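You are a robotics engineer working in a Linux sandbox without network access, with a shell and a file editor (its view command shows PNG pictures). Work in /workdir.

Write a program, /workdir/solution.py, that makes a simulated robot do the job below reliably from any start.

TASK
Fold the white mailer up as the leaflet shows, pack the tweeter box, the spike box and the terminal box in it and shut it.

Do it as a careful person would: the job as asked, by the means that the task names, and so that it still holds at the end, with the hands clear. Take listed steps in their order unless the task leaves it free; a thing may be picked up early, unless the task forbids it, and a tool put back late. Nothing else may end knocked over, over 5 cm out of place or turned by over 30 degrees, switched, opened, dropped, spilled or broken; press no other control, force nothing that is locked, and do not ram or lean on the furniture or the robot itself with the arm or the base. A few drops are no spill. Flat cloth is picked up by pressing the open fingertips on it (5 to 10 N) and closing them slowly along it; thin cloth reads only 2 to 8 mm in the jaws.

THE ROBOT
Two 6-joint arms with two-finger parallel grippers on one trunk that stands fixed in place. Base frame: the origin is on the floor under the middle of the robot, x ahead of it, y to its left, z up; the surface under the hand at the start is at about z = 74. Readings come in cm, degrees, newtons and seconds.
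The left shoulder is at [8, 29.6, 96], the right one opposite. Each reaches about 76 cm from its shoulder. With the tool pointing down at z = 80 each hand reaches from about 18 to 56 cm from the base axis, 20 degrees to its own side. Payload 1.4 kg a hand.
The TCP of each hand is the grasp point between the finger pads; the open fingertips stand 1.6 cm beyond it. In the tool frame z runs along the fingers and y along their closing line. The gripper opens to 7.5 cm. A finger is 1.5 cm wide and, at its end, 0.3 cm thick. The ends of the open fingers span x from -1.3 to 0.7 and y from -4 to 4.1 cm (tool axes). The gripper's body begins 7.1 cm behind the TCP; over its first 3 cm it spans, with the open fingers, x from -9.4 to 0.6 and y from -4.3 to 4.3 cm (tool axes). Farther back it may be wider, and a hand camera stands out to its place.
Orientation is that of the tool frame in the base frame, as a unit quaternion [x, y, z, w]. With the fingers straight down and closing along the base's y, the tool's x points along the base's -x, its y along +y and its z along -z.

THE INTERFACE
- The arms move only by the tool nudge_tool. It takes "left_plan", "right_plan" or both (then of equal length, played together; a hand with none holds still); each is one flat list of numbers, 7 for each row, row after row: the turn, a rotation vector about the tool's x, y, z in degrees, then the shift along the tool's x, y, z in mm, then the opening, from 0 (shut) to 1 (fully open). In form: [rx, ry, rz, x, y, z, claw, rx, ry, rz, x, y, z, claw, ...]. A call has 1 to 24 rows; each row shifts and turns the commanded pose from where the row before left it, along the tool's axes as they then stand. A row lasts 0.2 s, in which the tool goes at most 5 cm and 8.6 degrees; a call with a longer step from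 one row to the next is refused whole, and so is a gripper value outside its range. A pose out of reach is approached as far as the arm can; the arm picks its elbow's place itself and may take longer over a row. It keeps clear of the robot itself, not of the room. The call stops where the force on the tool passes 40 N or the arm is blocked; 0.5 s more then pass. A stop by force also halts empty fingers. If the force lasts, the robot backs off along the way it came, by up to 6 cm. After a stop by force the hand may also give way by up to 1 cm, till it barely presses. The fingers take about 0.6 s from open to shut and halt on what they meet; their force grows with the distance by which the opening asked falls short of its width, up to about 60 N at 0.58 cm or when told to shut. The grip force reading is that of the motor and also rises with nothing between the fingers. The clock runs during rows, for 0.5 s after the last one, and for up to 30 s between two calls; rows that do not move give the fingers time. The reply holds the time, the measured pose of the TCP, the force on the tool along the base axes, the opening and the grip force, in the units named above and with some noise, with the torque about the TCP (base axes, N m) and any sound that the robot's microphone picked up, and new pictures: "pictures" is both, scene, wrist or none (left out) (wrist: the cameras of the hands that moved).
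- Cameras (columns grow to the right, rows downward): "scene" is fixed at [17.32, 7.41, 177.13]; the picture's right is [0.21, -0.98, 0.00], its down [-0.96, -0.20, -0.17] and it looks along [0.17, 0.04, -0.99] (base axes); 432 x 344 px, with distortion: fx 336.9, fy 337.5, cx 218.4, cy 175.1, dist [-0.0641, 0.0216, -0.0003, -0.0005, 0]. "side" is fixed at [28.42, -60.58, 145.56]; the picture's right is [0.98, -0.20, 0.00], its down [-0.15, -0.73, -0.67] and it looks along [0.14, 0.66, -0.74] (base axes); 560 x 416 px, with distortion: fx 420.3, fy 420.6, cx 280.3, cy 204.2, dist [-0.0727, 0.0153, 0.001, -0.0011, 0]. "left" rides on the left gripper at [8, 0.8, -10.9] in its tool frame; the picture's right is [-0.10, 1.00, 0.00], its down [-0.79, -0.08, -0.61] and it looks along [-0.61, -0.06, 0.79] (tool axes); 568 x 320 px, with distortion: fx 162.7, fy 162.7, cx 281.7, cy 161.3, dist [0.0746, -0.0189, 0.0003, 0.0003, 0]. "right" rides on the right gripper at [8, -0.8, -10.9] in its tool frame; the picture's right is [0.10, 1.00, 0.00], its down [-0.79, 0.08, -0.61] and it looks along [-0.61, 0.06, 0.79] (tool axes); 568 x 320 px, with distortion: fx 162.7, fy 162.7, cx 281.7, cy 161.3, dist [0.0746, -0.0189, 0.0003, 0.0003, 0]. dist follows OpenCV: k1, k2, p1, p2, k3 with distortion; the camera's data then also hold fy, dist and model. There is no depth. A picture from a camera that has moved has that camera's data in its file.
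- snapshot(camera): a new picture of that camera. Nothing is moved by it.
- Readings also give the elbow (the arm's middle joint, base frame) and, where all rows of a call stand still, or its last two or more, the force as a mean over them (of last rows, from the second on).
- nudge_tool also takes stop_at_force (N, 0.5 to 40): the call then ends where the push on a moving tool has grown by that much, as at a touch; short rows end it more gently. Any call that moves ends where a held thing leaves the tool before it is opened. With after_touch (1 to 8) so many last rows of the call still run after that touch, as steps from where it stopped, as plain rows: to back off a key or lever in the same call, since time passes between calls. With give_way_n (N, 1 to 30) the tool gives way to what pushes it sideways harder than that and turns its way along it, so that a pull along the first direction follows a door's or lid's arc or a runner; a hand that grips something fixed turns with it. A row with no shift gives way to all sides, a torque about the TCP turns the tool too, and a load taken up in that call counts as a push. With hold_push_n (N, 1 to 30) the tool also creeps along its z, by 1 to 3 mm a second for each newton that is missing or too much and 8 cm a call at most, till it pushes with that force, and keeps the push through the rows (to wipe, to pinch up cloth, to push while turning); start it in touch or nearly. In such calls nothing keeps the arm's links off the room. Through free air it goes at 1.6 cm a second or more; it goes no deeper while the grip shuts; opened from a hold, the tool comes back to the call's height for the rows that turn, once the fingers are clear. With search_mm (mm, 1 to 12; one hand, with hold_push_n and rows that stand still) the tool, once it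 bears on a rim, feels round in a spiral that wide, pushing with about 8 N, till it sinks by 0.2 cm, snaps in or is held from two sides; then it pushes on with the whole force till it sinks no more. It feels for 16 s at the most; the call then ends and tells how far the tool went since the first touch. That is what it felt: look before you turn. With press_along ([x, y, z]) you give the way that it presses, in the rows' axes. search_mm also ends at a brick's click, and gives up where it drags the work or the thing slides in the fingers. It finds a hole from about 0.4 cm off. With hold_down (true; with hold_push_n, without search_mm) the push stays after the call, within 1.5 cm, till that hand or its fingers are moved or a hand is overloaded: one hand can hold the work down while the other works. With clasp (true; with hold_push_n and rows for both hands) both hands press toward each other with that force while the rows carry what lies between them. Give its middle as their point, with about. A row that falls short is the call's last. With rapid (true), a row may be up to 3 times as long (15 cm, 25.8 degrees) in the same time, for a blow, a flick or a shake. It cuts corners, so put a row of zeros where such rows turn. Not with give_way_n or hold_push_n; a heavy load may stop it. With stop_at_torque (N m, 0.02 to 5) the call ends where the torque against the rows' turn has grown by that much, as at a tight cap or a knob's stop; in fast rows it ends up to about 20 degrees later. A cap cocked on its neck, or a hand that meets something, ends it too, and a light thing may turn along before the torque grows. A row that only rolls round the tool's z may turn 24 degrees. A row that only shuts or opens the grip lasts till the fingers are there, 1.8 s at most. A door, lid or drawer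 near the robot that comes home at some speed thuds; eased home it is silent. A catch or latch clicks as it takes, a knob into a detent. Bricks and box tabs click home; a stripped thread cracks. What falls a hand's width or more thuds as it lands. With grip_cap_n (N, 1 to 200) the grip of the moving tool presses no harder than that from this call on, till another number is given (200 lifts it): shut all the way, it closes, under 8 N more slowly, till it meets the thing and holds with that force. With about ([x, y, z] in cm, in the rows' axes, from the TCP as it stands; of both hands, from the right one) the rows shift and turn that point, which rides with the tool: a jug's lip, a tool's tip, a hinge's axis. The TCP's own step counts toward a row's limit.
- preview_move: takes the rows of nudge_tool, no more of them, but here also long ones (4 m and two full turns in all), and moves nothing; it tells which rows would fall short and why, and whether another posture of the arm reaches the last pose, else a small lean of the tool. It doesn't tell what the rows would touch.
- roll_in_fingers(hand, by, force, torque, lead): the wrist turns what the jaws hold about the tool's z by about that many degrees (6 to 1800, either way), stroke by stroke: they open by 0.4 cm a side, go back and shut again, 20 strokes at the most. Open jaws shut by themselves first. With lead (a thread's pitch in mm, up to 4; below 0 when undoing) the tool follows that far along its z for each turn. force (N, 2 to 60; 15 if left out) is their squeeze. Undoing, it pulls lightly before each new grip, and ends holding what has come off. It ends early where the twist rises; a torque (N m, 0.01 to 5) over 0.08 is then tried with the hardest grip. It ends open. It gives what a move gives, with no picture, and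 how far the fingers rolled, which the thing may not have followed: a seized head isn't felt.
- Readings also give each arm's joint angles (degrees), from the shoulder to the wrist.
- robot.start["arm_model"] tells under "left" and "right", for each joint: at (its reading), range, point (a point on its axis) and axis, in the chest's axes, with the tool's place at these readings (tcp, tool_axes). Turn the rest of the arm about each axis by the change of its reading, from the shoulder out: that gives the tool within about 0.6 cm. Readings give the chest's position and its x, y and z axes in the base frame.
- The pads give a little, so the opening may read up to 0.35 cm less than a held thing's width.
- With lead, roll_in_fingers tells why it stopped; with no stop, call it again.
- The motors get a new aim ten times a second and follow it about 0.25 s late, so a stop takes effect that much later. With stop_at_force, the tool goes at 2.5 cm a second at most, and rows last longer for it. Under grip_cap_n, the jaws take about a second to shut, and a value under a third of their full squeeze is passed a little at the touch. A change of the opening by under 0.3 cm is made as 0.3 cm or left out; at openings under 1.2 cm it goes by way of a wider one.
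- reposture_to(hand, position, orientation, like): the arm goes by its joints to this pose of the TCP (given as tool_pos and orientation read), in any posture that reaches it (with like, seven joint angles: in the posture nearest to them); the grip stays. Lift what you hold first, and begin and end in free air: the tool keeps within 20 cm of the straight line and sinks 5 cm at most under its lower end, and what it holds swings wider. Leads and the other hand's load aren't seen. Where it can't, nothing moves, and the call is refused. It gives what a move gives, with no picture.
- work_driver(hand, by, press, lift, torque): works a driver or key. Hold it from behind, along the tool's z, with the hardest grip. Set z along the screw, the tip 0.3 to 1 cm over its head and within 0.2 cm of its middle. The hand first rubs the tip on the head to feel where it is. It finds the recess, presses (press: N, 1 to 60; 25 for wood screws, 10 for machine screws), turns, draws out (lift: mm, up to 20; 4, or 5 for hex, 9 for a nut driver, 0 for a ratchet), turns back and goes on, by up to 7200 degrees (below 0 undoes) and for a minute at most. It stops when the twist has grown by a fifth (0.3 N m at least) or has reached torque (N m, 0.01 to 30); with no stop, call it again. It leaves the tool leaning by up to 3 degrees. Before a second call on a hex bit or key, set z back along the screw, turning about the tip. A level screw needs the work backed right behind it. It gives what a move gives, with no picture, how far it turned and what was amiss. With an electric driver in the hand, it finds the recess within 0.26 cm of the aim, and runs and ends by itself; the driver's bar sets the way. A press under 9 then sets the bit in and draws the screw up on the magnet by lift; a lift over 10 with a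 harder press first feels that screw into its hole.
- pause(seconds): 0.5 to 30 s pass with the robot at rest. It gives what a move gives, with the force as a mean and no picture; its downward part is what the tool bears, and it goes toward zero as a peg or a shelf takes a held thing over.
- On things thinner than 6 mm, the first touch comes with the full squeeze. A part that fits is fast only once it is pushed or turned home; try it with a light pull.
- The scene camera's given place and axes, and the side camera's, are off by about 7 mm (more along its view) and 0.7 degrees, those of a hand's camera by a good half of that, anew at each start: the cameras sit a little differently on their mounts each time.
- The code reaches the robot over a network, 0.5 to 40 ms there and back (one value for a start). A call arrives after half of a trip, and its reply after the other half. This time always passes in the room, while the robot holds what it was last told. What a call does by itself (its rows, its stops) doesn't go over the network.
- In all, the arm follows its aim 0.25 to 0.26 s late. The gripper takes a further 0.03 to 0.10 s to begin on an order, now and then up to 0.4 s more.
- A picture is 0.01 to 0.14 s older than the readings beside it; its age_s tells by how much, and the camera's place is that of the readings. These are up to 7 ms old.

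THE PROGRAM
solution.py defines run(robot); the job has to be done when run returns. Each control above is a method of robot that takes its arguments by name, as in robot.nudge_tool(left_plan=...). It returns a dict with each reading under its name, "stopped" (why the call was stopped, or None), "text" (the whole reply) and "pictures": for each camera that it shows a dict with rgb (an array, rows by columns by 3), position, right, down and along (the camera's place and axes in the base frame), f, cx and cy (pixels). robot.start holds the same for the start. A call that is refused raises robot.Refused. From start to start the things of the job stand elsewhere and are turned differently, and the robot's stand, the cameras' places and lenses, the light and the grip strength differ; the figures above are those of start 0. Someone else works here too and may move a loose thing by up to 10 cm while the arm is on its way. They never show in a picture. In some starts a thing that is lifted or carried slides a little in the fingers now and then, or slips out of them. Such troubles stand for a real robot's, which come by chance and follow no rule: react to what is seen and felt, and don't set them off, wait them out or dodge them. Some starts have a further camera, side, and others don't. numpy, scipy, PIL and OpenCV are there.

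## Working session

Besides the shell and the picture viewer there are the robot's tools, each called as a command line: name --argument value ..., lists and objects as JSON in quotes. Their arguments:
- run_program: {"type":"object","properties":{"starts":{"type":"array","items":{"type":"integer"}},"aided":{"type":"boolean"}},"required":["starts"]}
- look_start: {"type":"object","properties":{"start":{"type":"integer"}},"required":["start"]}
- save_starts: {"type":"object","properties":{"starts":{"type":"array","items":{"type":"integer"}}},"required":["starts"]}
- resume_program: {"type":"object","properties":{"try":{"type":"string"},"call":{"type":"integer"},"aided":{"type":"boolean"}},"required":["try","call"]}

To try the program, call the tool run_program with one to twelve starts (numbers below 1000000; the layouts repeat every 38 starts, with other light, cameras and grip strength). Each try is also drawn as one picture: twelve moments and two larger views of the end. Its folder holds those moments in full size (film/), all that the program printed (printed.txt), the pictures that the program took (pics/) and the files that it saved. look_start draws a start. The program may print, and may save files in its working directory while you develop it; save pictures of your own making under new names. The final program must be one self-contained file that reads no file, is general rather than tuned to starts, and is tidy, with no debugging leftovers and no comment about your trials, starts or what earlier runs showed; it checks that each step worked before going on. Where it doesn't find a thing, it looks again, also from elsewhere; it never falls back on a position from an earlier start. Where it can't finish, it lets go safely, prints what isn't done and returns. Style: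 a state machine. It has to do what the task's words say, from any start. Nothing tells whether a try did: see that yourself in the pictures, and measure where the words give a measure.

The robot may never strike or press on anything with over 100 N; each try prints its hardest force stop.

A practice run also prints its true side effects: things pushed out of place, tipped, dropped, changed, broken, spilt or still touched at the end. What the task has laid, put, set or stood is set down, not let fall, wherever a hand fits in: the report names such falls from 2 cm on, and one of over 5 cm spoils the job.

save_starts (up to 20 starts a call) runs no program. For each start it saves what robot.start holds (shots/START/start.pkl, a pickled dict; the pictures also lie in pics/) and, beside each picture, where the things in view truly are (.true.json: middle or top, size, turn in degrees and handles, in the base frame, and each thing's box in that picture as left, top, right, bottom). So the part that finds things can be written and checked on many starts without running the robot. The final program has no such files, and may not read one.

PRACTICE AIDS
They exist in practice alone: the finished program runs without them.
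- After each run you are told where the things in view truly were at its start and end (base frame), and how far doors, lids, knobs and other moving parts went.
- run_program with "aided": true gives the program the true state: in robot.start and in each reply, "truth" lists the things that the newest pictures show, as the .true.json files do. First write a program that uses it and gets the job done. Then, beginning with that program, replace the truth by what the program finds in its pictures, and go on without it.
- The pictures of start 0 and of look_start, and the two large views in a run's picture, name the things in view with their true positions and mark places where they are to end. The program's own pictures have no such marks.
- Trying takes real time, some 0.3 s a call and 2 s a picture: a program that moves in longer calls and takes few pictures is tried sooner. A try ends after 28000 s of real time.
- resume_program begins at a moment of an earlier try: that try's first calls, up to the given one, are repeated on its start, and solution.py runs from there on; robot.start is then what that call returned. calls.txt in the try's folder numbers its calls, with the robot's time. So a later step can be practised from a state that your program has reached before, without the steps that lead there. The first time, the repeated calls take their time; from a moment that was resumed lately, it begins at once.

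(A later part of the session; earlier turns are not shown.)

run_program --starts '[0,2,6,9,21,23,30,33]' --aided true

```text
start 0: the program ran to its end; ended at 631 s after 472 calls; force stops 3, the hardest at 47 N; side effects: none; picture: runs/084_start0/film.png
truly, at the start (base frame, cm): white mailer middle [26.9, 12.8, 74.1], turned -57.0 degrees; tweeter box middle [37.5, 42.6, 74.9], turned -129.0 degrees; white mailer inside top [27.3, 13.0, 74.3], turned -57.0 degrees; spike box middle [22.4, -27.4, 74.8], turned 129.0 degrees; terminal box middle [48.7, -8.6, 74.8], turned -101.0 degrees; white mailer right inner wall middle [39.0, -5.5, 74.1], turned to 0.0 degrees (shut 90.0, open 0.0); white mailer right wall top middle [36.9, -2.2, 74.1], turned to 0.0 degrees (shut 90.0, open 0.0); white mailer right front ear middle [26.1, -3.0, 74.1], turned to -0.0 degrees (shut 90.0, open 0.0); white mailer right outer wall middle [34.7, 1.1, 74.1], turned to -0.0 degrees (shut 90.0, open 0.0); white mailer left back ear middle [27.8, 28.5, 74.1], turned to 0.0 degrees (shut 90.0, open 0.0); white mailer back wall middle [34.9, 18.0, 74.1], turned to -0.0 degrees (shut 90.0, open 0.0); white mailer left lid wing middle [36.2, 33.1, 74.1], turned to 0.0 degrees (shut 90.0, open 0.0); white mailer lid middle [42.8, 23.2, 74.1], turned to -0.0 degrees (shut 90.0, open 0.0); white mailer left outer wall middle [19.2, 24.4, 74.1], turned to -0.0 degrees (shut 90.0, open 0.0); white mailer right back ear middle [41.8, 7.4, 74.1], turned to 0.0 degrees (shut 90.0, open 0.0); white mailer left wall top middle [17.0, 27.8, 74.1], turned to 0.0 degrees (shut 90.0, open 0.0)
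truly, at the end (base frame, cm): white mailer middle [40.8, 0.1, 74.1], turned -89.0 degrees; tweeter box middle [37.5, 42.6, 74.9], turned -129.0 degrees; white mailer inside top [41.2, 0.1, 74.3], turned -89.0 degrees; spike box middle [53.4, -32.7, 74.8], turned 168.0 degrees; terminal box middle [61.8, -25.3, 74.8], turned -175.0 degrees; white mailer left inner wall middle [40.6, 22.0, 74.2], turned to -0.0 degrees (shut 90.0, open 0.0); white mailer right wall top middle [41.0, -17.1, 75.5], turned to 141.2 degrees (shut 90.0, open 0.0); white mailer left wall top middle [40.7, 18.1, 74.2], turned to 0.0 degrees (shut 90.0, open 0.0); white mailer left lid wing middle [51.1, 12.1, 86.2], turned to 0.1 degrees (shut 90.0, open 0.0); white mailer left front ear middle [36.4, 10.2, 78.3], turned to 87.6 degrees (shut 90.0, open 0.0); white mailer right front ear middle [36.6, -10.0, 78.3], turned to 87.9 degrees (shut 90.0, open 0.0); white mailer right lid wing middle [51.4, -11.7, 86.2], turned to 0.1 degrees (shut 90.0, open 0.0); white mailer left outer wall middle [40.7, 14.1, 74.2], turned to 0.0 degrees (shut 90.0, open 0.0); white mailer right outer wall middle [41.0, -13.8, 74.7], turned to 9.2 degrees (shut 90.0, open 0.0); white mailer right inner wall middle [41.0, -13.3, 75.0], turned to 39.3 degrees (shut 90.0, open 0.0); white mailer left back ear middle [44.8, 10.3, 78.2], turned to 87.1 degrees (shut 90.0, open 0.0)
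truly, parts that move: white mailer right inner wall turns from 90 (shut) to 0 (open) degrees: 0 at the start, -5.5 to 52.8 on the way, 39.3 at the end; white mailer right wall top turns from 90 (shut) to 0 (open) degrees: 0 at the start, -0.6 to 160.6 on the way, 141.2 at the end; white mailer right front ear turns from 90 (shut) to 0 (open) degrees: -0 at the start, -71.4 to 156.6 on the way, 87.9 at the end; white mailer right outer wall turns from 90 (shut) to 0 (open) degrees: -0 at the start, -0.2 to 90.5 on the way, 9.2 at the end; white mailer left back ear turns from 90 (shut) to 0 (open) degrees: 0 at the start, -71.1 to 155.7 on the way, 87.1 at the end; white mailer back wall turns from 90 (shut) to 0 (open) degrees: -0 at the start, -0.1 to 159.2 on the way, 77.4 at the end; white mailer left lid wing turns from 90 (shut) to 0 (open) degrees: 0 at the start, 0 to 0.2 on the way, 0.1 at the end; white mailer lid turns from 90 (shut) to 0 (open) degrees: -0 at the start, -40.9 to 39.4 on the way, -18.2 at the end
GIVE UP roll side failed again and again

start 2: the program ran to its end; ended at 175 s after 229 calls; force stops 0; side effects: none; picture: runs/084_start2/film.png
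truly, at the start (base frame, cm): white mailer middle [30.2, -2.2, 74.1], turned -64.0 degrees; tweeter box middle [20.4, 24.8, 74.9], turned 29.0 degrees; white mailer inside top [30.5, -2.1, 74.3], turned -64.0 degrees; spike box middle [49.0, -33.0, 74.8], turned 45.0 degrees; terminal box middle [29.0, -31.1, 74.8], turned -102.0 degrees; white mailer right front ear middle [27.2, -17.7, 74.1], turned to -0.0 degrees (shut 90.0, open 0.0); white mailer right wall top middle [38.0, -18.5, 74.1], turned to 0.0 degrees (shut 90.0, open 0.0); white mailer left outer wall middle [24.1, 10.4, 74.1], turned to -0.0 degrees (shut 90.0, open 0.0); white mailer right inner wall middle [39.7, -22.0, 74.1], turned to 0.0 degrees (shut 90.0, open 0.0); white mailer right outer wall middle [36.2, -14.9, 74.1], turned to -0.0 degrees (shut 90.0, open 0.0); white mailer left wall top middle [22.4, 14.0, 74.1], turned to 0.0 degrees (shut 90.0, open 0.0); white mailer left back ear middle [33.2, 13.2, 74.1], turned to 0.0 degrees (shut 90.0, open 0.0); white mailer left front ear middle [16.2, 5.1, 74.1], turned to -0.0 degrees (shut 90.0, open 0.0); white mailer back wall middle [38.8, 1.9, 74.1], turned to -0.0 degrees (shut 90.0, open 0.0); white mailer front wall middle [21.6, -6.4, 74.1], turned to -0.0 degrees (shut 90.0, open 0.0); white mailer left inner wall middle [20.7, 17.5, 74.1], turned to 0.0 degrees (shut 90.0, open 0.0)
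truly, at the end (base frame, cm): white mailer middle [30.2, -2.2, 74.1], turned -64.0 degrees; tweeter box middle [20.4, 24.8, 74.9], turned 29.0 degrees; white mailer inside top [30.5, -2.1, 74.3], turned -64.0 degrees; spike box middle [43.9, -44.9, 74.8], turned -22.0 degrees; terminal box middle [29.0, -31.1, 74.8], turned -102.0 degrees; white mailer right inner wall middle [39.7, -22.0, 74.1], turned to 0.0 degrees (shut 90.0, open 0.0); white mailer right wall top middle [38.0, -18.5, 74.1], turned to 0.0 degrees (shut 90.0, open 0.0); white mailer left lid wing middle [42.1, 16.7, 74.1], turned to 0.0 degrees (shut 90.0, open 0.0); white mailer right outer wall middle [36.2, -14.9, 74.1], turned to -0.0 degrees (shut 90.0, open 0.0); white mailer right front ear middle [27.2, -17.7, 74.1], turned to -0.0 degrees (shut 90.0, open 0.0); white mailer left back ear middle [33.2, 13.2, 74.1], turned to 0.0 degrees (shut 90.0, open 0.0); white mailer left inner wall middle [20.7, 17.5, 74.1], turned to 0.0 degrees (shut 90.0, open 0.0); white mailer left wall top middle [22.4, 14.0, 74.1], turned to 0.0 degrees (shut 90.0, open 0.0); white mailer right back ear middle [44.1, -9.6, 74.1], turned to 0.0 degrees (shut 90.0, open 0.0); white mailer left outer wall middle [24.1, 10.4, 74.1], turned to -0.0 degrees (shut 90.0, open 0.0); white mailer lid middle [47.3, 5.9, 74.1], turned to -0.0 degrees (shut 90.0, open 0.0)
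truly, parts that move: white mailer right front ear turns from 90 (shut) to 0 (open) degrees: -0 at the start, -0 to -0 on the way, -0 at the end; white mailer right wall top turns from 90 (shut) to 0 (open) degrees: 0 at the start, 0 to 0 on the way, 0 at the end; white mailer left outer wall turns from 90 (shut) to 0 (open) degrees: -0 at the start, -0 to -0 on the way, -0 at the end; white mailer right inner wall turns from 90 (shut) to 0 (open) degrees: 0 at the start, 0 to 0 on the way, 0 at the end; white mailer right outer wall turns from 90 (shut) to 0 (open) degrees: -0 at the start, -0 to -0 on the way, -0 at the end; white mailer left wall top turns from 90 (shut) to 0 (open) degrees: 0 at the start, 0 to 0 on the way, 0 at the end; white mailer left back ear turns from 90 (shut) to 0 (open) degrees: 0 at the start, 0 to 0 on the way, 0 at the end; white mailer left front ear turns from 90 (shut) to 0 (open) degrees: -0 at the start, -0 to -0 on the way, -0 at the end
GIVE UP park failed again and again

start 6: the program ran to its end; ended at 780 s after 576 calls; force stops 9, the hardest at 47 N; side effects: none; picture: runs/084_start6/film.png
truly, at the start (base frame, cm): white mailer middle [47.6, 3.4, 74.1], turned -144.0 degrees; tweeter box middle [55.4, 42.3, 74.9], turned -30.0 degrees; white mailer inside top [47.8, 3.1, 74.3], turned -144.0 degrees; spike box middle [27.2, -27.5, 74.8], turned 19.0 degrees; terminal box middle [49.4, -36.3, 74.8], turned -52.0 degrees; white mailer right inner wall middle [29.8, -9.4, 74.1], turned to 0.0 degrees (shut 90.0, open 0.0); white mailer right back ear middle [42.8, -11.6, 74.1], turned to 0.0 degrees (shut 90.0, open 0.0); white mailer right wall top middle [33.0, -7.1, 74.1], turned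 to 0.0 degrees (shut 90.0, open 0.0); white mailer right lid wing middle [49.0, -18.9, 74.1], turned to 0.0 degrees (shut 90.0, open 0.0); white mailer right outer wall middle [36.2, -4.8, 74.1], turned to -0.0 degrees (shut 90.0, open 0.0); white mailer right front ear middle [31.8, 3.7, 74.1], turned to -0.0 degrees (shut 90.0, open 0.0); white mailer front wall middle [42.0, 11.1, 74.1], turned to 0.0 degrees (shut 90.0, open 0.0); white mailer back wall middle [53.2, -4.3, 74.1], turned to -0.0 degrees (shut 90.0, open 0.0); white mailer lid middle [58.6, -11.9, 74.1], turned to -0.0 degrees (shut 90.0, open 0.0); white mailer left front ear middle [52.3, 18.5, 74.1], turned to -0.0 degrees (shut 90.0, open 0.0); white mailer tuck flap middle [63.9, -19.3, 74.1], turned to -0.0 degrees (shut 90.0, open 0.0)
truly, at the end (base frame, cm): white mailer middle [42.1, 0.9, 74.1], turned -90.0 degrees; tweeter box middle [55.4, 42.3, 74.9], turned -30.0 degrees; white mailer inside top [42.5, 0.9, 74.3], turned -90.0 degrees; spike box middle [30.8, -40.3, 74.8], turned -22.0 degrees; terminal box middle [55.9, -36.0, 74.8], turned -7.0 degrees; white mailer right inner wall middle [41.9, -15.1, 80.6], turned to 77.2 degrees (shut 90.0, open 0.0); white mailer right wall top middle [41.9, -16.4, 77.2], turned to 15.5 degrees (shut 90.0, open 0.0); white mailer left inner wall middle [42.2, 22.8, 74.2], turned to 0.0 degrees (shut 90.0, open 0.0); white mailer left lid wing middle [51.4, 12.8, 86.6], turned to -0.0 degrees (shut 90.0, open 0.0); white mailer left wall top middle [42.2, 18.9, 74.2], turned to -0.0 degrees (shut 90.0, open 0.0); white mailer right lid wing middle [51.2, -11.1, 86.6], turned to -0.4 degrees (shut 90.0, open 0.0); white mailer left front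 ear middle [38.6, 11.8, 77.8], turned to 71.3 degrees (shut 90.0, open 0.0); white mailer right outer wall middle [42.0, -12.8, 75.6], turned to 22.7 degrees (shut 90.0, open 0.0); white mailer right front ear middle [38.5, -9.6, 77.8], turned to 77.3 degrees (shut 90.0, open 0.0); white mailer left outer wall middle [42.2, 14.9, 74.2], turned to 0.0 degrees (shut 90.0, open 0.0); white mailer left back ear middle [45.9, 11.1, 78.0], turned to 84.8 degrees (shut 90.0, open 0.0)
truly, parts that move: white mailer right inner wall turns from 90 (shut) to 0 (open) degrees: 0 at the start, -0.1 to 129.4 on the way, 77.2 at the end; white mailer right back ear turns from 90 (shut) to 0 (open) degrees: 0 at the start, -70 to 167 on the way, 91.6 at the end; white mailer right wall top turns from 90 (shut) to 0 (open) degrees: 0 at the start, -4.7 to 72.5 on the way, 15.5 at the end; white mailer right lid wing turns from 90 (shut) to 0 (open) degrees: 0 at the start, -0.4 to 1.3 on the way, -0.4 at the end; white mailer right outer wall turns from 90 (shut) to 0 (open) degrees: -0 at the start, -0.1 to 93.2 on the way, 22.7 at the end; white mailer right front ear turns from 90 (shut) to 0 (open) degrees: -0 at the start, -73.7 to 126.5 on the way, 77.3 at the end; white mailer front wall turns from 90 (shut) to 0 (open) degrees: 0 at the start, 0 to 160.1 on the way, 87.7 at the end; white mailer back wall turns from 90 (shut) to 0 (open) degrees: -0 at the start, -0.1 to 158.9 on the way, 82.9 at the end
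GIVE UP roll side failed again and again

start 9: the program ran to its end; ended at 594 s after 533 calls; force stops 1, the hardest at 40 N; side effects: none; picture: runs/084_start9/film.png
truly, at the start (base frame, cm): white mailer middle [36.0, 2.6, 74.1], turned -39.0 degrees; tweeter box middle [31.4, 28.7, 74.9], turned -1.0 degrees; white mailer inside top [36.2, 2.9, 74.3], turned -39.0 degrees; spike box middle [21.2, -17.1, 74.8], turned -139.0 degrees; terminal box middle [35.6, -22.0, 74.8], turned -149.0 degrees; white mailer right front ear middle [39.8, -12.7, 74.1], turned to -0.0 degrees (shut 90.0, open 0.0); white mailer front wall middle [29.9, -4.8, 74.1], turned to 0.0 degrees (shut 90.0, open 0.0); white mailer left back ear middle [32.2, 17.9, 74.1], turned to 0.0 degrees (shut 90.0, open 0.0); white mailer left outer wall middle [25.2, 11.5, 74.1], turned to -0.0 degrees (shut 90.0, open 0.0); white mailer left wall top middle [22.1, 14.0, 74.1], turned to 0.0 degrees (shut 90.0, open 0.0); white mailer back wall middle [42.1, 10.0, 74.1], turned to -0.0 degrees (shut 90.0, open 0.0); white mailer left inner wall middle [19.1, 16.5, 74.1], turned to 0.0 degrees (shut 90.0, open 0.0); white mailer left front ear middle [20.3, 3.4, 74.1], turned to -0.0 degrees (shut 90.0, open 0.0); white mailer left lid wing middle [38.8, 24.8, 74.1], turned to 0.0 degrees (shut 90.0, open 0.0); white mailer right outer wall middle [46.8, -6.3, 74.1], turned to -0.0 degrees (shut 90.0, open 0.0); white mailer right wall top middle [49.9, -8.8, 74.1], turned to 0.0 degrees (shut 90.0, open 0.0)
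truly, at the end (base frame, cm): white mailer middle [39.0, -1.2, 74.1], turned -90.0 degrees; tweeter box middle [42.7, 45.9, 74.9], turned 23.0 degrees; white mailer inside top [39.4, -1.2, 74.3], turned -90.0 degrees; spike box middle [31.5, -35.2, 74.8], turned 169.0 degrees; terminal box middle [59.6, -33.2, 74.8], turned 177.0 degrees; white mailer right wall top middle [39.1, -16.5, 79.9], turned to 24.9 degrees (shut 90.0, open 0.0); white mailer right inner wall middle [39.1, -13.7, 82.4], turned to 69.5 degrees (shut 90.0, open 0.0); white mailer left inner wall middle [38.8, 20.7, 74.2], turned to 0.1 degrees (shut 90.0, open 0.0); white mailer right lid wing middle [50.0, -13.0, 86.0], turned to 0.0 degrees (shut 90.0, open 0.0); white mailer right outer wall middle [39.1, -14.0, 76.9], turned to 48.3 degrees (shut 90.0, open 0.0); white mailer left wall top middle [38.9, 16.8, 74.2], turned to 0.0 degrees (shut 90.0, open 0.0); white mailer right front ear middle [34.9, -11.3, 78.2], turned to 87.2 degrees (shut 90.0, open 0.0); white mailer left lid wing middle [49.8, 10.8, 86.0], turned to 0.0 degrees (shut 90.0, open 0.0); white mailer left front ear middle [34.6, 9.6, 78.2], turned to 71.1 degrees (shut 90.0, open 0.0); white mailer right back ear middle [43.3, -11.2, 78.2], turned to 89.8 degrees (shut 90.0, open 0.0); white mailer left outer wall middle [38.9, 12.8, 74.2], turned to 0.3 degrees (shut 90.0, open 0.0)
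truly, parts that move: white mailer right front ear turns from 90 (shut) to 0 (open) degrees: -0 at the start, -0 to 159.3 on the way, 87.2 at the end; white mailer front wall turns from 90 (shut) to 0 (open) degrees: 0 at the start, 0 to 130.6 on the way, 75.3 at the end; white mailer left back ear turns from 90 (shut) to 0 (open) degrees: 0 at the start, -71.1 to 159.6 on the way, 90.2 at the end; white mailer left outer wall turns from 90 (shut) to 0 (open) degrees: -0 at the start, -0 to 2 on the way, 0.3 at the end; white mailer left wall top turns from 90 (shut) to 0 (open) degrees: 0 at the start, -0.2 to 0.7 on the way, 0 at the end; white mailer back wall turns from 90 (shut) to 0 (open) degrees: -0 at the start, -0.4 to 159.3 on the way, 75.9 at the end; white mailer left inner wall turns from 90 (shut) to 0 (open) degrees: 0 at the start, 0 to 0.7 on the way, 0.1 at the end; white mailer left front ear turns from 90 (shut) to 0 (open) degrees: -0 at the start, -0 to 158.3 on the way, 71.1 at the end
GIVE UP slide failed again and again

start 21: the program ran to its end; ended at 654 s after 563 calls; force stops 1, the hardest at 40 N; side effects: mailer right side is still touched; mailer right inner is still touched; picture: runs/084_start21/film.png
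truly, at the start (base frame, cm): white mailer middle [26.9, 14.0, 74.1], turned -122.0 degrees; tweeter box middle [34.4, 53.5, 74.9], turned -172.0 degrees; white mailer inside top [27.2, 13.8, 74.3], turned -122.0 degrees; spike box middle [23.9, -18.8, 74.8], turned -10.0 degrees; terminal box middle [51.9, -22.2, 74.8], turned -167.0 degrees; white mailer right back ear middle [28.2, -1.7, 74.1], turned to 0.0 degrees (shut 90.0, open 0.0); white mailer right outer wall middle [19.5, 2.1, 74.1], turned to -0.0 degrees (shut 90.0, open 0.0); white mailer right wall top middle [17.4, -1.3, 74.1], turned to 0.0 degrees (shut 90.0, open 0.0); white mailer right lid wing middle [36.7, -6.1, 74.1], turned to 0.0 degrees (shut 90.0, open 0.0); white mailer right inner wall middle [15.3, -4.6, 74.1], turned to 0.0 degrees (shut 90.0, open 0.0); white mailer back wall middle [35.0, 9.0, 74.1], turned to -0.0 degrees (shut 90.0, open 0.0); white mailer left front ear middle [25.5, 29.7, 74.1], turned to -0.0 degrees (shut 90.0, open 0.0); white mailer left outer wall middle [34.2, 26.0, 74.1], turned to -0.0 degrees (shut 90.0, open 0.0); white mailer left wall top middle [36.3, 29.3, 74.1], turned to 0.0 degrees (shut 90.0, open 0.0); white mailer lid middle [43.0, 4.1, 74.1], turned to -0.0 degrees (shut 90.0, open 0.0); white mailer right front ear middle [12.2, 8.2, 74.1], turned to -0.0 degrees (shut 90.0, open 0.0)
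truly, at the end (base frame, cm): white mailer middle [34.0, -19.8, 88.6], turned -90.0 degrees; tweeter box middle [34.4, 53.5, 74.9], turned -172.0 degrees; white mailer inside top [34.4, -19.8, 88.5], turned -90.0 degrees; spike box middle [60.2, -29.9, 74.8], turned 0.0 degrees; terminal box middle [45.8, 45.9, 74.8], turned -159.0 degrees; white mailer right front ear middle [32.7, -29.5, 94.4], turned to 89.8 degrees (shut 90.0, open 0.0); white mailer right inner wall middle [36.0, -29.3, 92.6], turned to 116.6 degrees (shut 90.0, open 0.0); white mailer right outer wall middle [35.8, -29.9, 92.4], turned to 90.2 degrees (shut 90.0, open 0.0); white mailer right wall top middle [37.8, -29.4, 95.6], turned to 63.2 degrees (shut 90.0, open 0.0); white mailer front wall middle [30.4, -19.4, 95.0], turned to 82.7 degrees (shut 90.0, open 0.0); white mailer back wall middle [41.3, -19.9, 88.4], turned to 82.1 degrees (shut 90.0, open 0.0); white mailer right lid wing middle [48.4, -31.5, 94.9], turned to 0.0 degrees (shut 90.0, open 0.0); white mailer lid middle [48.5, -19.5, 94.2], turned to -19.0 degrees (shut 90.0, open 0.0); white mailer left back ear middle [39.2, -9.9, 89.3], turned to 91.8 degrees (shut 90.0, open 0.0); white mailer left front ear middle [31.9, -7.5, 93.5], turned to 39.0 degrees (shut 90.0, open 0.0); white mailer left outer wall middle [33.6, -6.0, 87.0], turned to -13.6 degrees (shut 90.0, open 0.0)
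truly, parts that move: white mailer right back ear turns from 90 (shut) to 0 (open) degrees: 0 at the start, -71.8 to 151.6 on the way, 89.6 at the end; white mailer right outer wall turns from 90 (shut) to 0 (open) degrees: -0 at the start, -0.1 to 90.3 on the way, 90.2 at the end; white mailer right wall top turns from 90 (shut) to 0 (open) degrees: 0 at the start, -0.7 to 95.6 on the way, 63.2 at the end; white mailer right lid wing turns from 90 (shut) to 0 (open) degrees: 0 at the start, 0 to 0.1 on the way, 0 at the end; white mailer right inner wall turns from 90 (shut) to 0 (open) degrees: 0 at the start, -0.2 to 123 on the way, 116.6 at the end; white mailer back wall turns from 90 (shut) to 0 (open) degrees: -0 at the start, -0.1 to 159.5 on the way, 82.1 at the end; white mailer left front ear turns from 90 (shut) to 0 (open) degrees: -0 at the start, -47.1 to 160.3 on the way, 39 at the end; white mailer left outer wall turns from 90 (shut) to 0 (open) degrees: -0 at the start, -29.7 to 12.5 on the way, -13.6 at the end
GIVE UP slide failed again and again

start 23: the program ran to its end; ended at 221 s after 231 calls; force stops 0; side effects: none; picture: runs/084_start23/film.png
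truly, at the start (base frame, cm): white mailer middle [51.0, 17.0, 74.1], turned 42.0 degrees; tweeter box middle [42.4, 53.2, 74.9], turned 56.0 degrees; white mailer inside top [50.7, 17.3, 74.3], turned 42.0 degrees; spike box middle [50.7, -18.9, 74.8], turned 72.0 degrees; terminal box middle [63.0, -5.5, 74.8], turned -98.0 degrees; white mailer left lid wing middle [29.4, 23.0, 74.1], turned to 0.0 degrees (shut 90.0, open 0.0); white mailer lid middle [38.2, 31.1, 74.1], turned to -0.0 degrees (shut 90.0, open 0.0); white mailer left back ear middle [35.3, 15.5, 74.1], turned to 0.0 degrees (shut 90.0, open 0.0); white mailer tuck flap middle [32.2, 37.7, 74.1], turned to -0.0 degrees (shut 90.0, open 0.0); white mailer back wall middle [44.5, 24.1, 74.1], turned to -0.0 degrees (shut 90.0, open 0.0); red lead middle [46.4, -52.9, 74.3]; white mailer left outer wall middle [40.6, 7.6, 74.1], turned to -0.0 degrees (shut 90.0, open 0.0); white mailer right lid wing middle [47.1, 39.1, 74.1], turned to 0.0 degrees (shut 90.0, open 0.0); white mailer left wall top middle [37.7, 4.9, 74.1], turned to 0.0 degrees (shut 90.0, open 0.0); white mailer left inner wall middle [34.8, 2.3, 74.1], turned to 0.0 degrees (shut 90.0, open 0.0); white mailer right back ear middle [54.0, 32.5, 74.1], turned to 0.0 degrees (shut 90.0, open 0.0)
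truly, at the end (base frame, cm): white mailer middle [43.5, -6.2, 74.2], turned 4.0 degrees; tweeter box middle [42.4, 53.2, 74.9], turned 56.0 degrees; white mailer inside top [43.5, -5.8, 74.3], turned 4.0 degrees; spike box middle [59.5, -33.0, 74.8], turned -3.0 degrees; terminal box middle [58.2, 43.8, 74.8], turned -165.0 degrees; white mailer tuck flap middle [41.3, 21.7, 74.2], turned to 0.0 degrees (shut 90.0, open 0.0); white mailer left front ear middle [31.6, -16.5, 74.2], turned to 0.0 degrees (shut 90.0, open 0.0); white mailer front wall middle [44.2, -15.7, 74.2], turned to 0.0 degrees (shut 90.0, open 0.0); white mailer lid middle [42.0, 12.7, 74.2], turned to 0.0 degrees (shut 90.0, open 0.0); white mailer left lid wing middle [30.1, 11.8, 74.2], turned to 0.0 degrees (shut 90.0, open 0.0); white mailer left outer wall middle [29.5, -7.3, 74.0], turned to -2.0 degrees (shut 90.0, open 0.0); white mailer right lid wing middle [53.9, 13.6, 74.2], turned to 0.1 degrees (shut 90.0, open 0.0); white mailer left wall top middle [25.6, -7.6, 73.9], turned to 0.1 degrees (shut 90.0, open 0.0); white mailer right front ear middle [56.8, -14.6, 74.2], turned to -0.0 degrees (shut 90.0, open 0.0); white mailer left inner wall middle [21.7, -7.9, 73.8], turned to -0.6 degrees (shut 90.0, open 0.0); white mailer back wall middle [42.8, 3.4, 74.2], turned to 0.2 degrees (shut 90.0, open 0.0)
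truly, parts that move: white mailer left lid wing turns from 90 (shut) to 0 (open) degrees: 0 at the start, 0 to 0 on the way, 0 at the end; white mailer lid turns from 90 (shut) to 0 (open) degrees: -0 at the start, -0 to 0.1 on the way, 0 at the end; white mailer left back ear turns from 90 (shut) to 0 (open) degrees: 0 at the start, -0.2 to 0.2 on the way, 0.2 at the end; white mailer tuck flap turns from 90 (shut) to 0 (open) degrees: -0 at the start, -0 to -0 on the way, 0 at the end; white mailer back wall turns from 90 (shut) to 0 (open) degrees: -0 at the start, -0 to 0.2 on the way, 0.2 at the end; white mailer left outer wall turns from 90 (shut) to 0 (open) degrees: -0 at the start, -2.7 to -0 on the way, -2 at the end; white mailer right lid wing turns from 90 (shut) to 0 (open) degrees: 0 at the start, 0 to 0.1 on the way, 0.1 at the end; white mailer left wall top turns from 90 (shut) to 0 (open) degrees: 0 at the start, -0.8 to 0.2 on the way, 0.1 at the end
GIVE UP turn blank failed again and again

start 30: the program ran to its end; ended at 757 s after 522 calls; force stops 5, the hardest at 47 N; side effects: none; picture: runs/084_start30/film.png
truly, at the start (base frame, cm): white mailer middle [41.0, -1.4, 74.1], turned -81.0 degrees; tweeter box middle [60.6, 22.2, 74.9], turned -71.0 degrees; white mailer inside top [41.4, -1.4, 74.3], turned -81.0 degrees; spike box middle [71.9, -34.5, 74.8], turned -118.0 degrees; terminal box middle [61.4, -31.1, 74.8], turned -124.0 degrees; white mailer left front ear middle [29.6, 9.5, 74.1], turned to -0.0 degrees (shut 90.0, open 0.0); white mailer front wall middle [31.6, -3.0, 74.1], turned to -0.0 degrees (shut 90.0, open 0.0); white mailer right front ear middle [33.7, -15.5, 74.1], turned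 to -0.0 degrees (shut 90.0, open 0.0); white mailer left outer wall middle [38.7, 12.4, 74.1], turned to -0.0 degrees (shut 90.0, open 0.0); white mailer left wall top middle [38.0, 16.3, 74.1], turned to 0.0 degrees (shut 90.0, open 0.0); white mailer right wall top middle [43.9, -19.2, 74.1], turned to 0.0 degrees (shut 90.0, open 0.0); white mailer right inner wall middle [44.6, -23.0, 74.1], turned to 0.0 degrees (shut 90.0, open 0.0); white mailer right outer wall middle [43.3, -15.2, 74.1], turned to -0.0 degrees (shut 90.0, open 0.0); white mailer left inner wall middle [37.4, 20.2, 74.1], turned to 0.0 degrees (shut 90.0, open 0.0); white mailer left back ear middle [48.2, 12.6, 74.1], turned to 0.0 degrees (shut 90.0, open 0.0); white mailer right back ear middle [52.3, -12.4, 74.1], turned to 0.0 degrees (shut 90.0, open 0.0)
truly, at the end (base frame, cm): white mailer middle [45.3, 4.0, 74.1], turned -59.0 degrees; tweeter box middle [54.7, 35.2, 74.9], turned 6.0 degrees; white mailer inside top [45.7, 4.2, 74.3], turned -59.0 degrees; spike box middle [55.5, -43.1, 74.8], turned 8.0 degrees; terminal box middle [61.4, -31.1, 74.8], turned -124.0 degrees; white mailer left lid wing middle [46.7, 18.8, 86.6], turned to -0.0 degrees (shut 90.0, open 0.0); white mailer left inner wall middle [34.0, 22.7, 74.2], turned to 0.1 degrees (shut 90.0, open 0.0); white mailer left wall top middle [36.0, 19.4, 74.2], turned to 0.1 degrees (shut 90.0, open 0.0); white mailer left back ear middle [43.1, 14.5, 77.9], turned to 86.5 degrees (shut 90.0, open 0.0); white mailer left outer wall middle [38.1, 16.0, 74.2], turned to 0.0 degrees (shut 90.0, open 0.0); white mailer left front ear middle [37.1, 10.8, 77.8], turned to 88.6 degrees (shut 90.0, open 0.0); white mailer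 tuck flap middle [56.1, 10.6, 94.8], turned to -1.0 degrees (shut 90.0, open 0.0); white mailer lid middle [52.9, 8.6, 86.7], turned to -20.1 degrees (shut 90.0, open 0.0); white mailer right inner wall middle [54.2, -10.6, 80.4], turned to 66.5 degrees (shut 90.0, open 0.0); white mailer right front ear middle [47.7, -6.6, 77.8], turned to 83.9 degrees (shut 90.0, open 0.0); white mailer back wall middle [50.6, 7.2, 77.8], turned to 85.6 degrees (shut 90.0, open 0.0)
truly, parts that move: white mailer left front ear turns from 90 (shut) to 0 (open) degrees: -0 at the start, -63 to 158.6 on the way, 88.6 at the end; white mailer front wall turns from 90 (shut) to 0 (open) degrees: -0 at the start, -0 to 157.2 on the way, 86.4 at the end; white mailer right front ear turns from 90 (shut) to 0 (open) degrees: -0 at the start, -63 to 153.7 on the way, 83.9 at the end; white mailer left outer wall turns from 90 (shut) to 0 (open) degrees: -0 at the start, -0 to 0.8 on the way, 0 at the end; white mailer left wall top turns from 90 (shut) to 0 (open) degrees: 0 at the start, 0 to 0.1 on the way, 0.1 at the end; white mailer right wall top turns from 90 (shut) to 0 (open) degrees: 0 at the start, -0.7 to 36.9 on the way, 15.3 at the end; white mailer right inner wall turns from 90 (shut) to 0 (open) degrees: 0 at the start, -0.1 to 124.7 on the way, 66.5 at the end; white mailer right outer wall turns from 90 (shut) to 0 (open) degrees: -0 at the start, -0.1 to 90.3 on the way, 18.9 at the end
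GIVE UP slide failed again and again

start 33: the program ran to its end; ended at 528 s after 400 calls; force stops 0; side effects: none; picture: runs/084_start33/film.png
truly, at the start (base frame, cm): white mailer middle [40.4, 7.0, 74.1], turned -111.0 degrees; tweeter box middle [27.8, 41.0, 74.9], turned -69.0 degrees; white mailer inside top [40.7, 6.9, 74.3], turned -111.0 degrees; spike box middle [35.9, -23.0, 74.8], turned -70.0 degrees; terminal box middle [44.6, -21.6, 74.8], turned -100.0 degrees; white mailer right wall top middle [33.9, -9.8, 74.1], turned to 0.0 degrees (shut 90.0, open 0.0); white mailer right inner wall middle [32.5, -13.5, 74.1], turned to 0.0 degrees (shut 90.0, open 0.0); white mailer right outer wall middle [35.4, -6.1, 74.1], turned to -0.0 degrees (shut 90.0, open 0.0); white mailer right front ear middle [27.1, -1.4, 74.1], turned to -0.0 degrees (shut 90.0, open 0.0); white mailer right back ear middle [44.6, -8.2, 74.1], turned to 0.0 degrees (shut 90.0, open 0.0); white mailer front wall middle [31.5, 10.4, 74.1], turned to -0.0 degrees (shut 90.0, open 0.0); white mailer left front ear middle [36.1, 22.2, 74.1], turned to -0.0 degrees (shut 90.0, open 0.0); white mailer back wall middle [49.3, 3.6, 74.1], turned to -0.0 degrees (shut 90.0, open 0.0); white mailer right lid wing middle [53.8, -10.9, 74.1], turned to 0.0 degrees (shut 90.0, open 0.0); white mailer left outer wall middle [45.4, 20.1, 74.1], turned to -0.0 degrees (shut 90.0, open 0.0); white mailer left wall top middle [46.8, 23.8, 74.1], turned to 0.0 degrees (shut 90.0, open 0.0)
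truly, at the end (base frame, cm): white mailer middle [40.8, -0.2, 74.1], turned -89.0 degrees; tweeter box middle [27.8, 41.0, 74.9], turned -69.0 degrees; white mailer inside top [41.2, -0.2, 74.3], turned -89.0 degrees; spike box middle [60.3, -32.7, 74.8], turned -3.0 degrees; terminal box middle [32.3, -35.0, 74.8], turned 169.0 degrees; white mailer right inner wall middle [41.2, -22.1, 74.2], turned to 0.1 degrees (shut 90.0, open 0.0); white mailer left inner wall middle [40.4, 21.7, 74.2], turned to -0.0 degrees (shut 90.0, open 0.0); white mailer right lid wing middle [50.7, -11.9, 86.5], turned to 0.1 degrees (shut 90.0, open 0.0); white mailer right wall top middle [41.1, -18.2, 74.2], turned to -0.1 degrees (shut 90.0, open 0.0); white mailer left lid wing middle [50.3, 11.9, 86.5], turned to 0.1 degrees (shut 90.0, open 0.0); white mailer left wall top middle [40.5, 17.8, 74.2], turned to -0.1 degrees (shut 90.0, open 0.0); white mailer left front ear middle [33.1, 11.7, 77.7], turned to -40.1 degrees (shut 90.0, open 0.0); white mailer right front ear middle [32.7, -11.0, 77.7], turned to -75.4 degrees (shut 90.0, open 0.0); white mailer right outer wall middle [41.1, -14.2, 74.2], turned to 0.0 degrees (shut 90.0, open 0.0); white mailer right back ear middle [44.9, -10.7, 78.0], turned to 75.7 degrees (shut 90.0, open 0.0); white mailer left outer wall middle [40.6, 13.8, 74.2], turned to 0.1 degrees (shut 90.0, open 0.0)
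truly, parts that move: white mailer right wall top turns from 90 (shut) to 0 (open) degrees: 0 at the start, -0.1 to 0.6 on the way, -0.1 at the end; white mailer right inner wall turns from 90 (shut) to 0 (open) degrees: 0 at the start, -0.1 to 0.1 on the way, 0.1 at the end; white mailer right outer wall turns from 90 (shut) to 0 (open) degrees: -0 at the start, -0.1 to 0.1 on the way, 0 at the end; white mailer right front ear turns from 90 (shut) to 0 (open) degrees: -0 at the start, -128.9 to 0.4 on the way, -75.4 at the end; white mailer right back ear turns from 90 (shut) to 0 (open) degrees: 0 at the start, -71.2 to 135.3 on the way, 75.7 at the end; white mailer front wall turns from 90 (shut) to 0 (open) degrees: -0 at the start, -0 to 160.9 on the way, 91.7 at the end; white mailer left front ear turns from 90 (shut) to 0 (open) degrees: -0 at the start, -76.3 to 0.1 on the way, -40.1 at the end; white mailer back wall turns from 90 (shut) to 0 (open) degrees: -0 at the start, -0.1 to 159.3 on the way, 80.8 at the end
GIVE UP turn ears failed again and again
```

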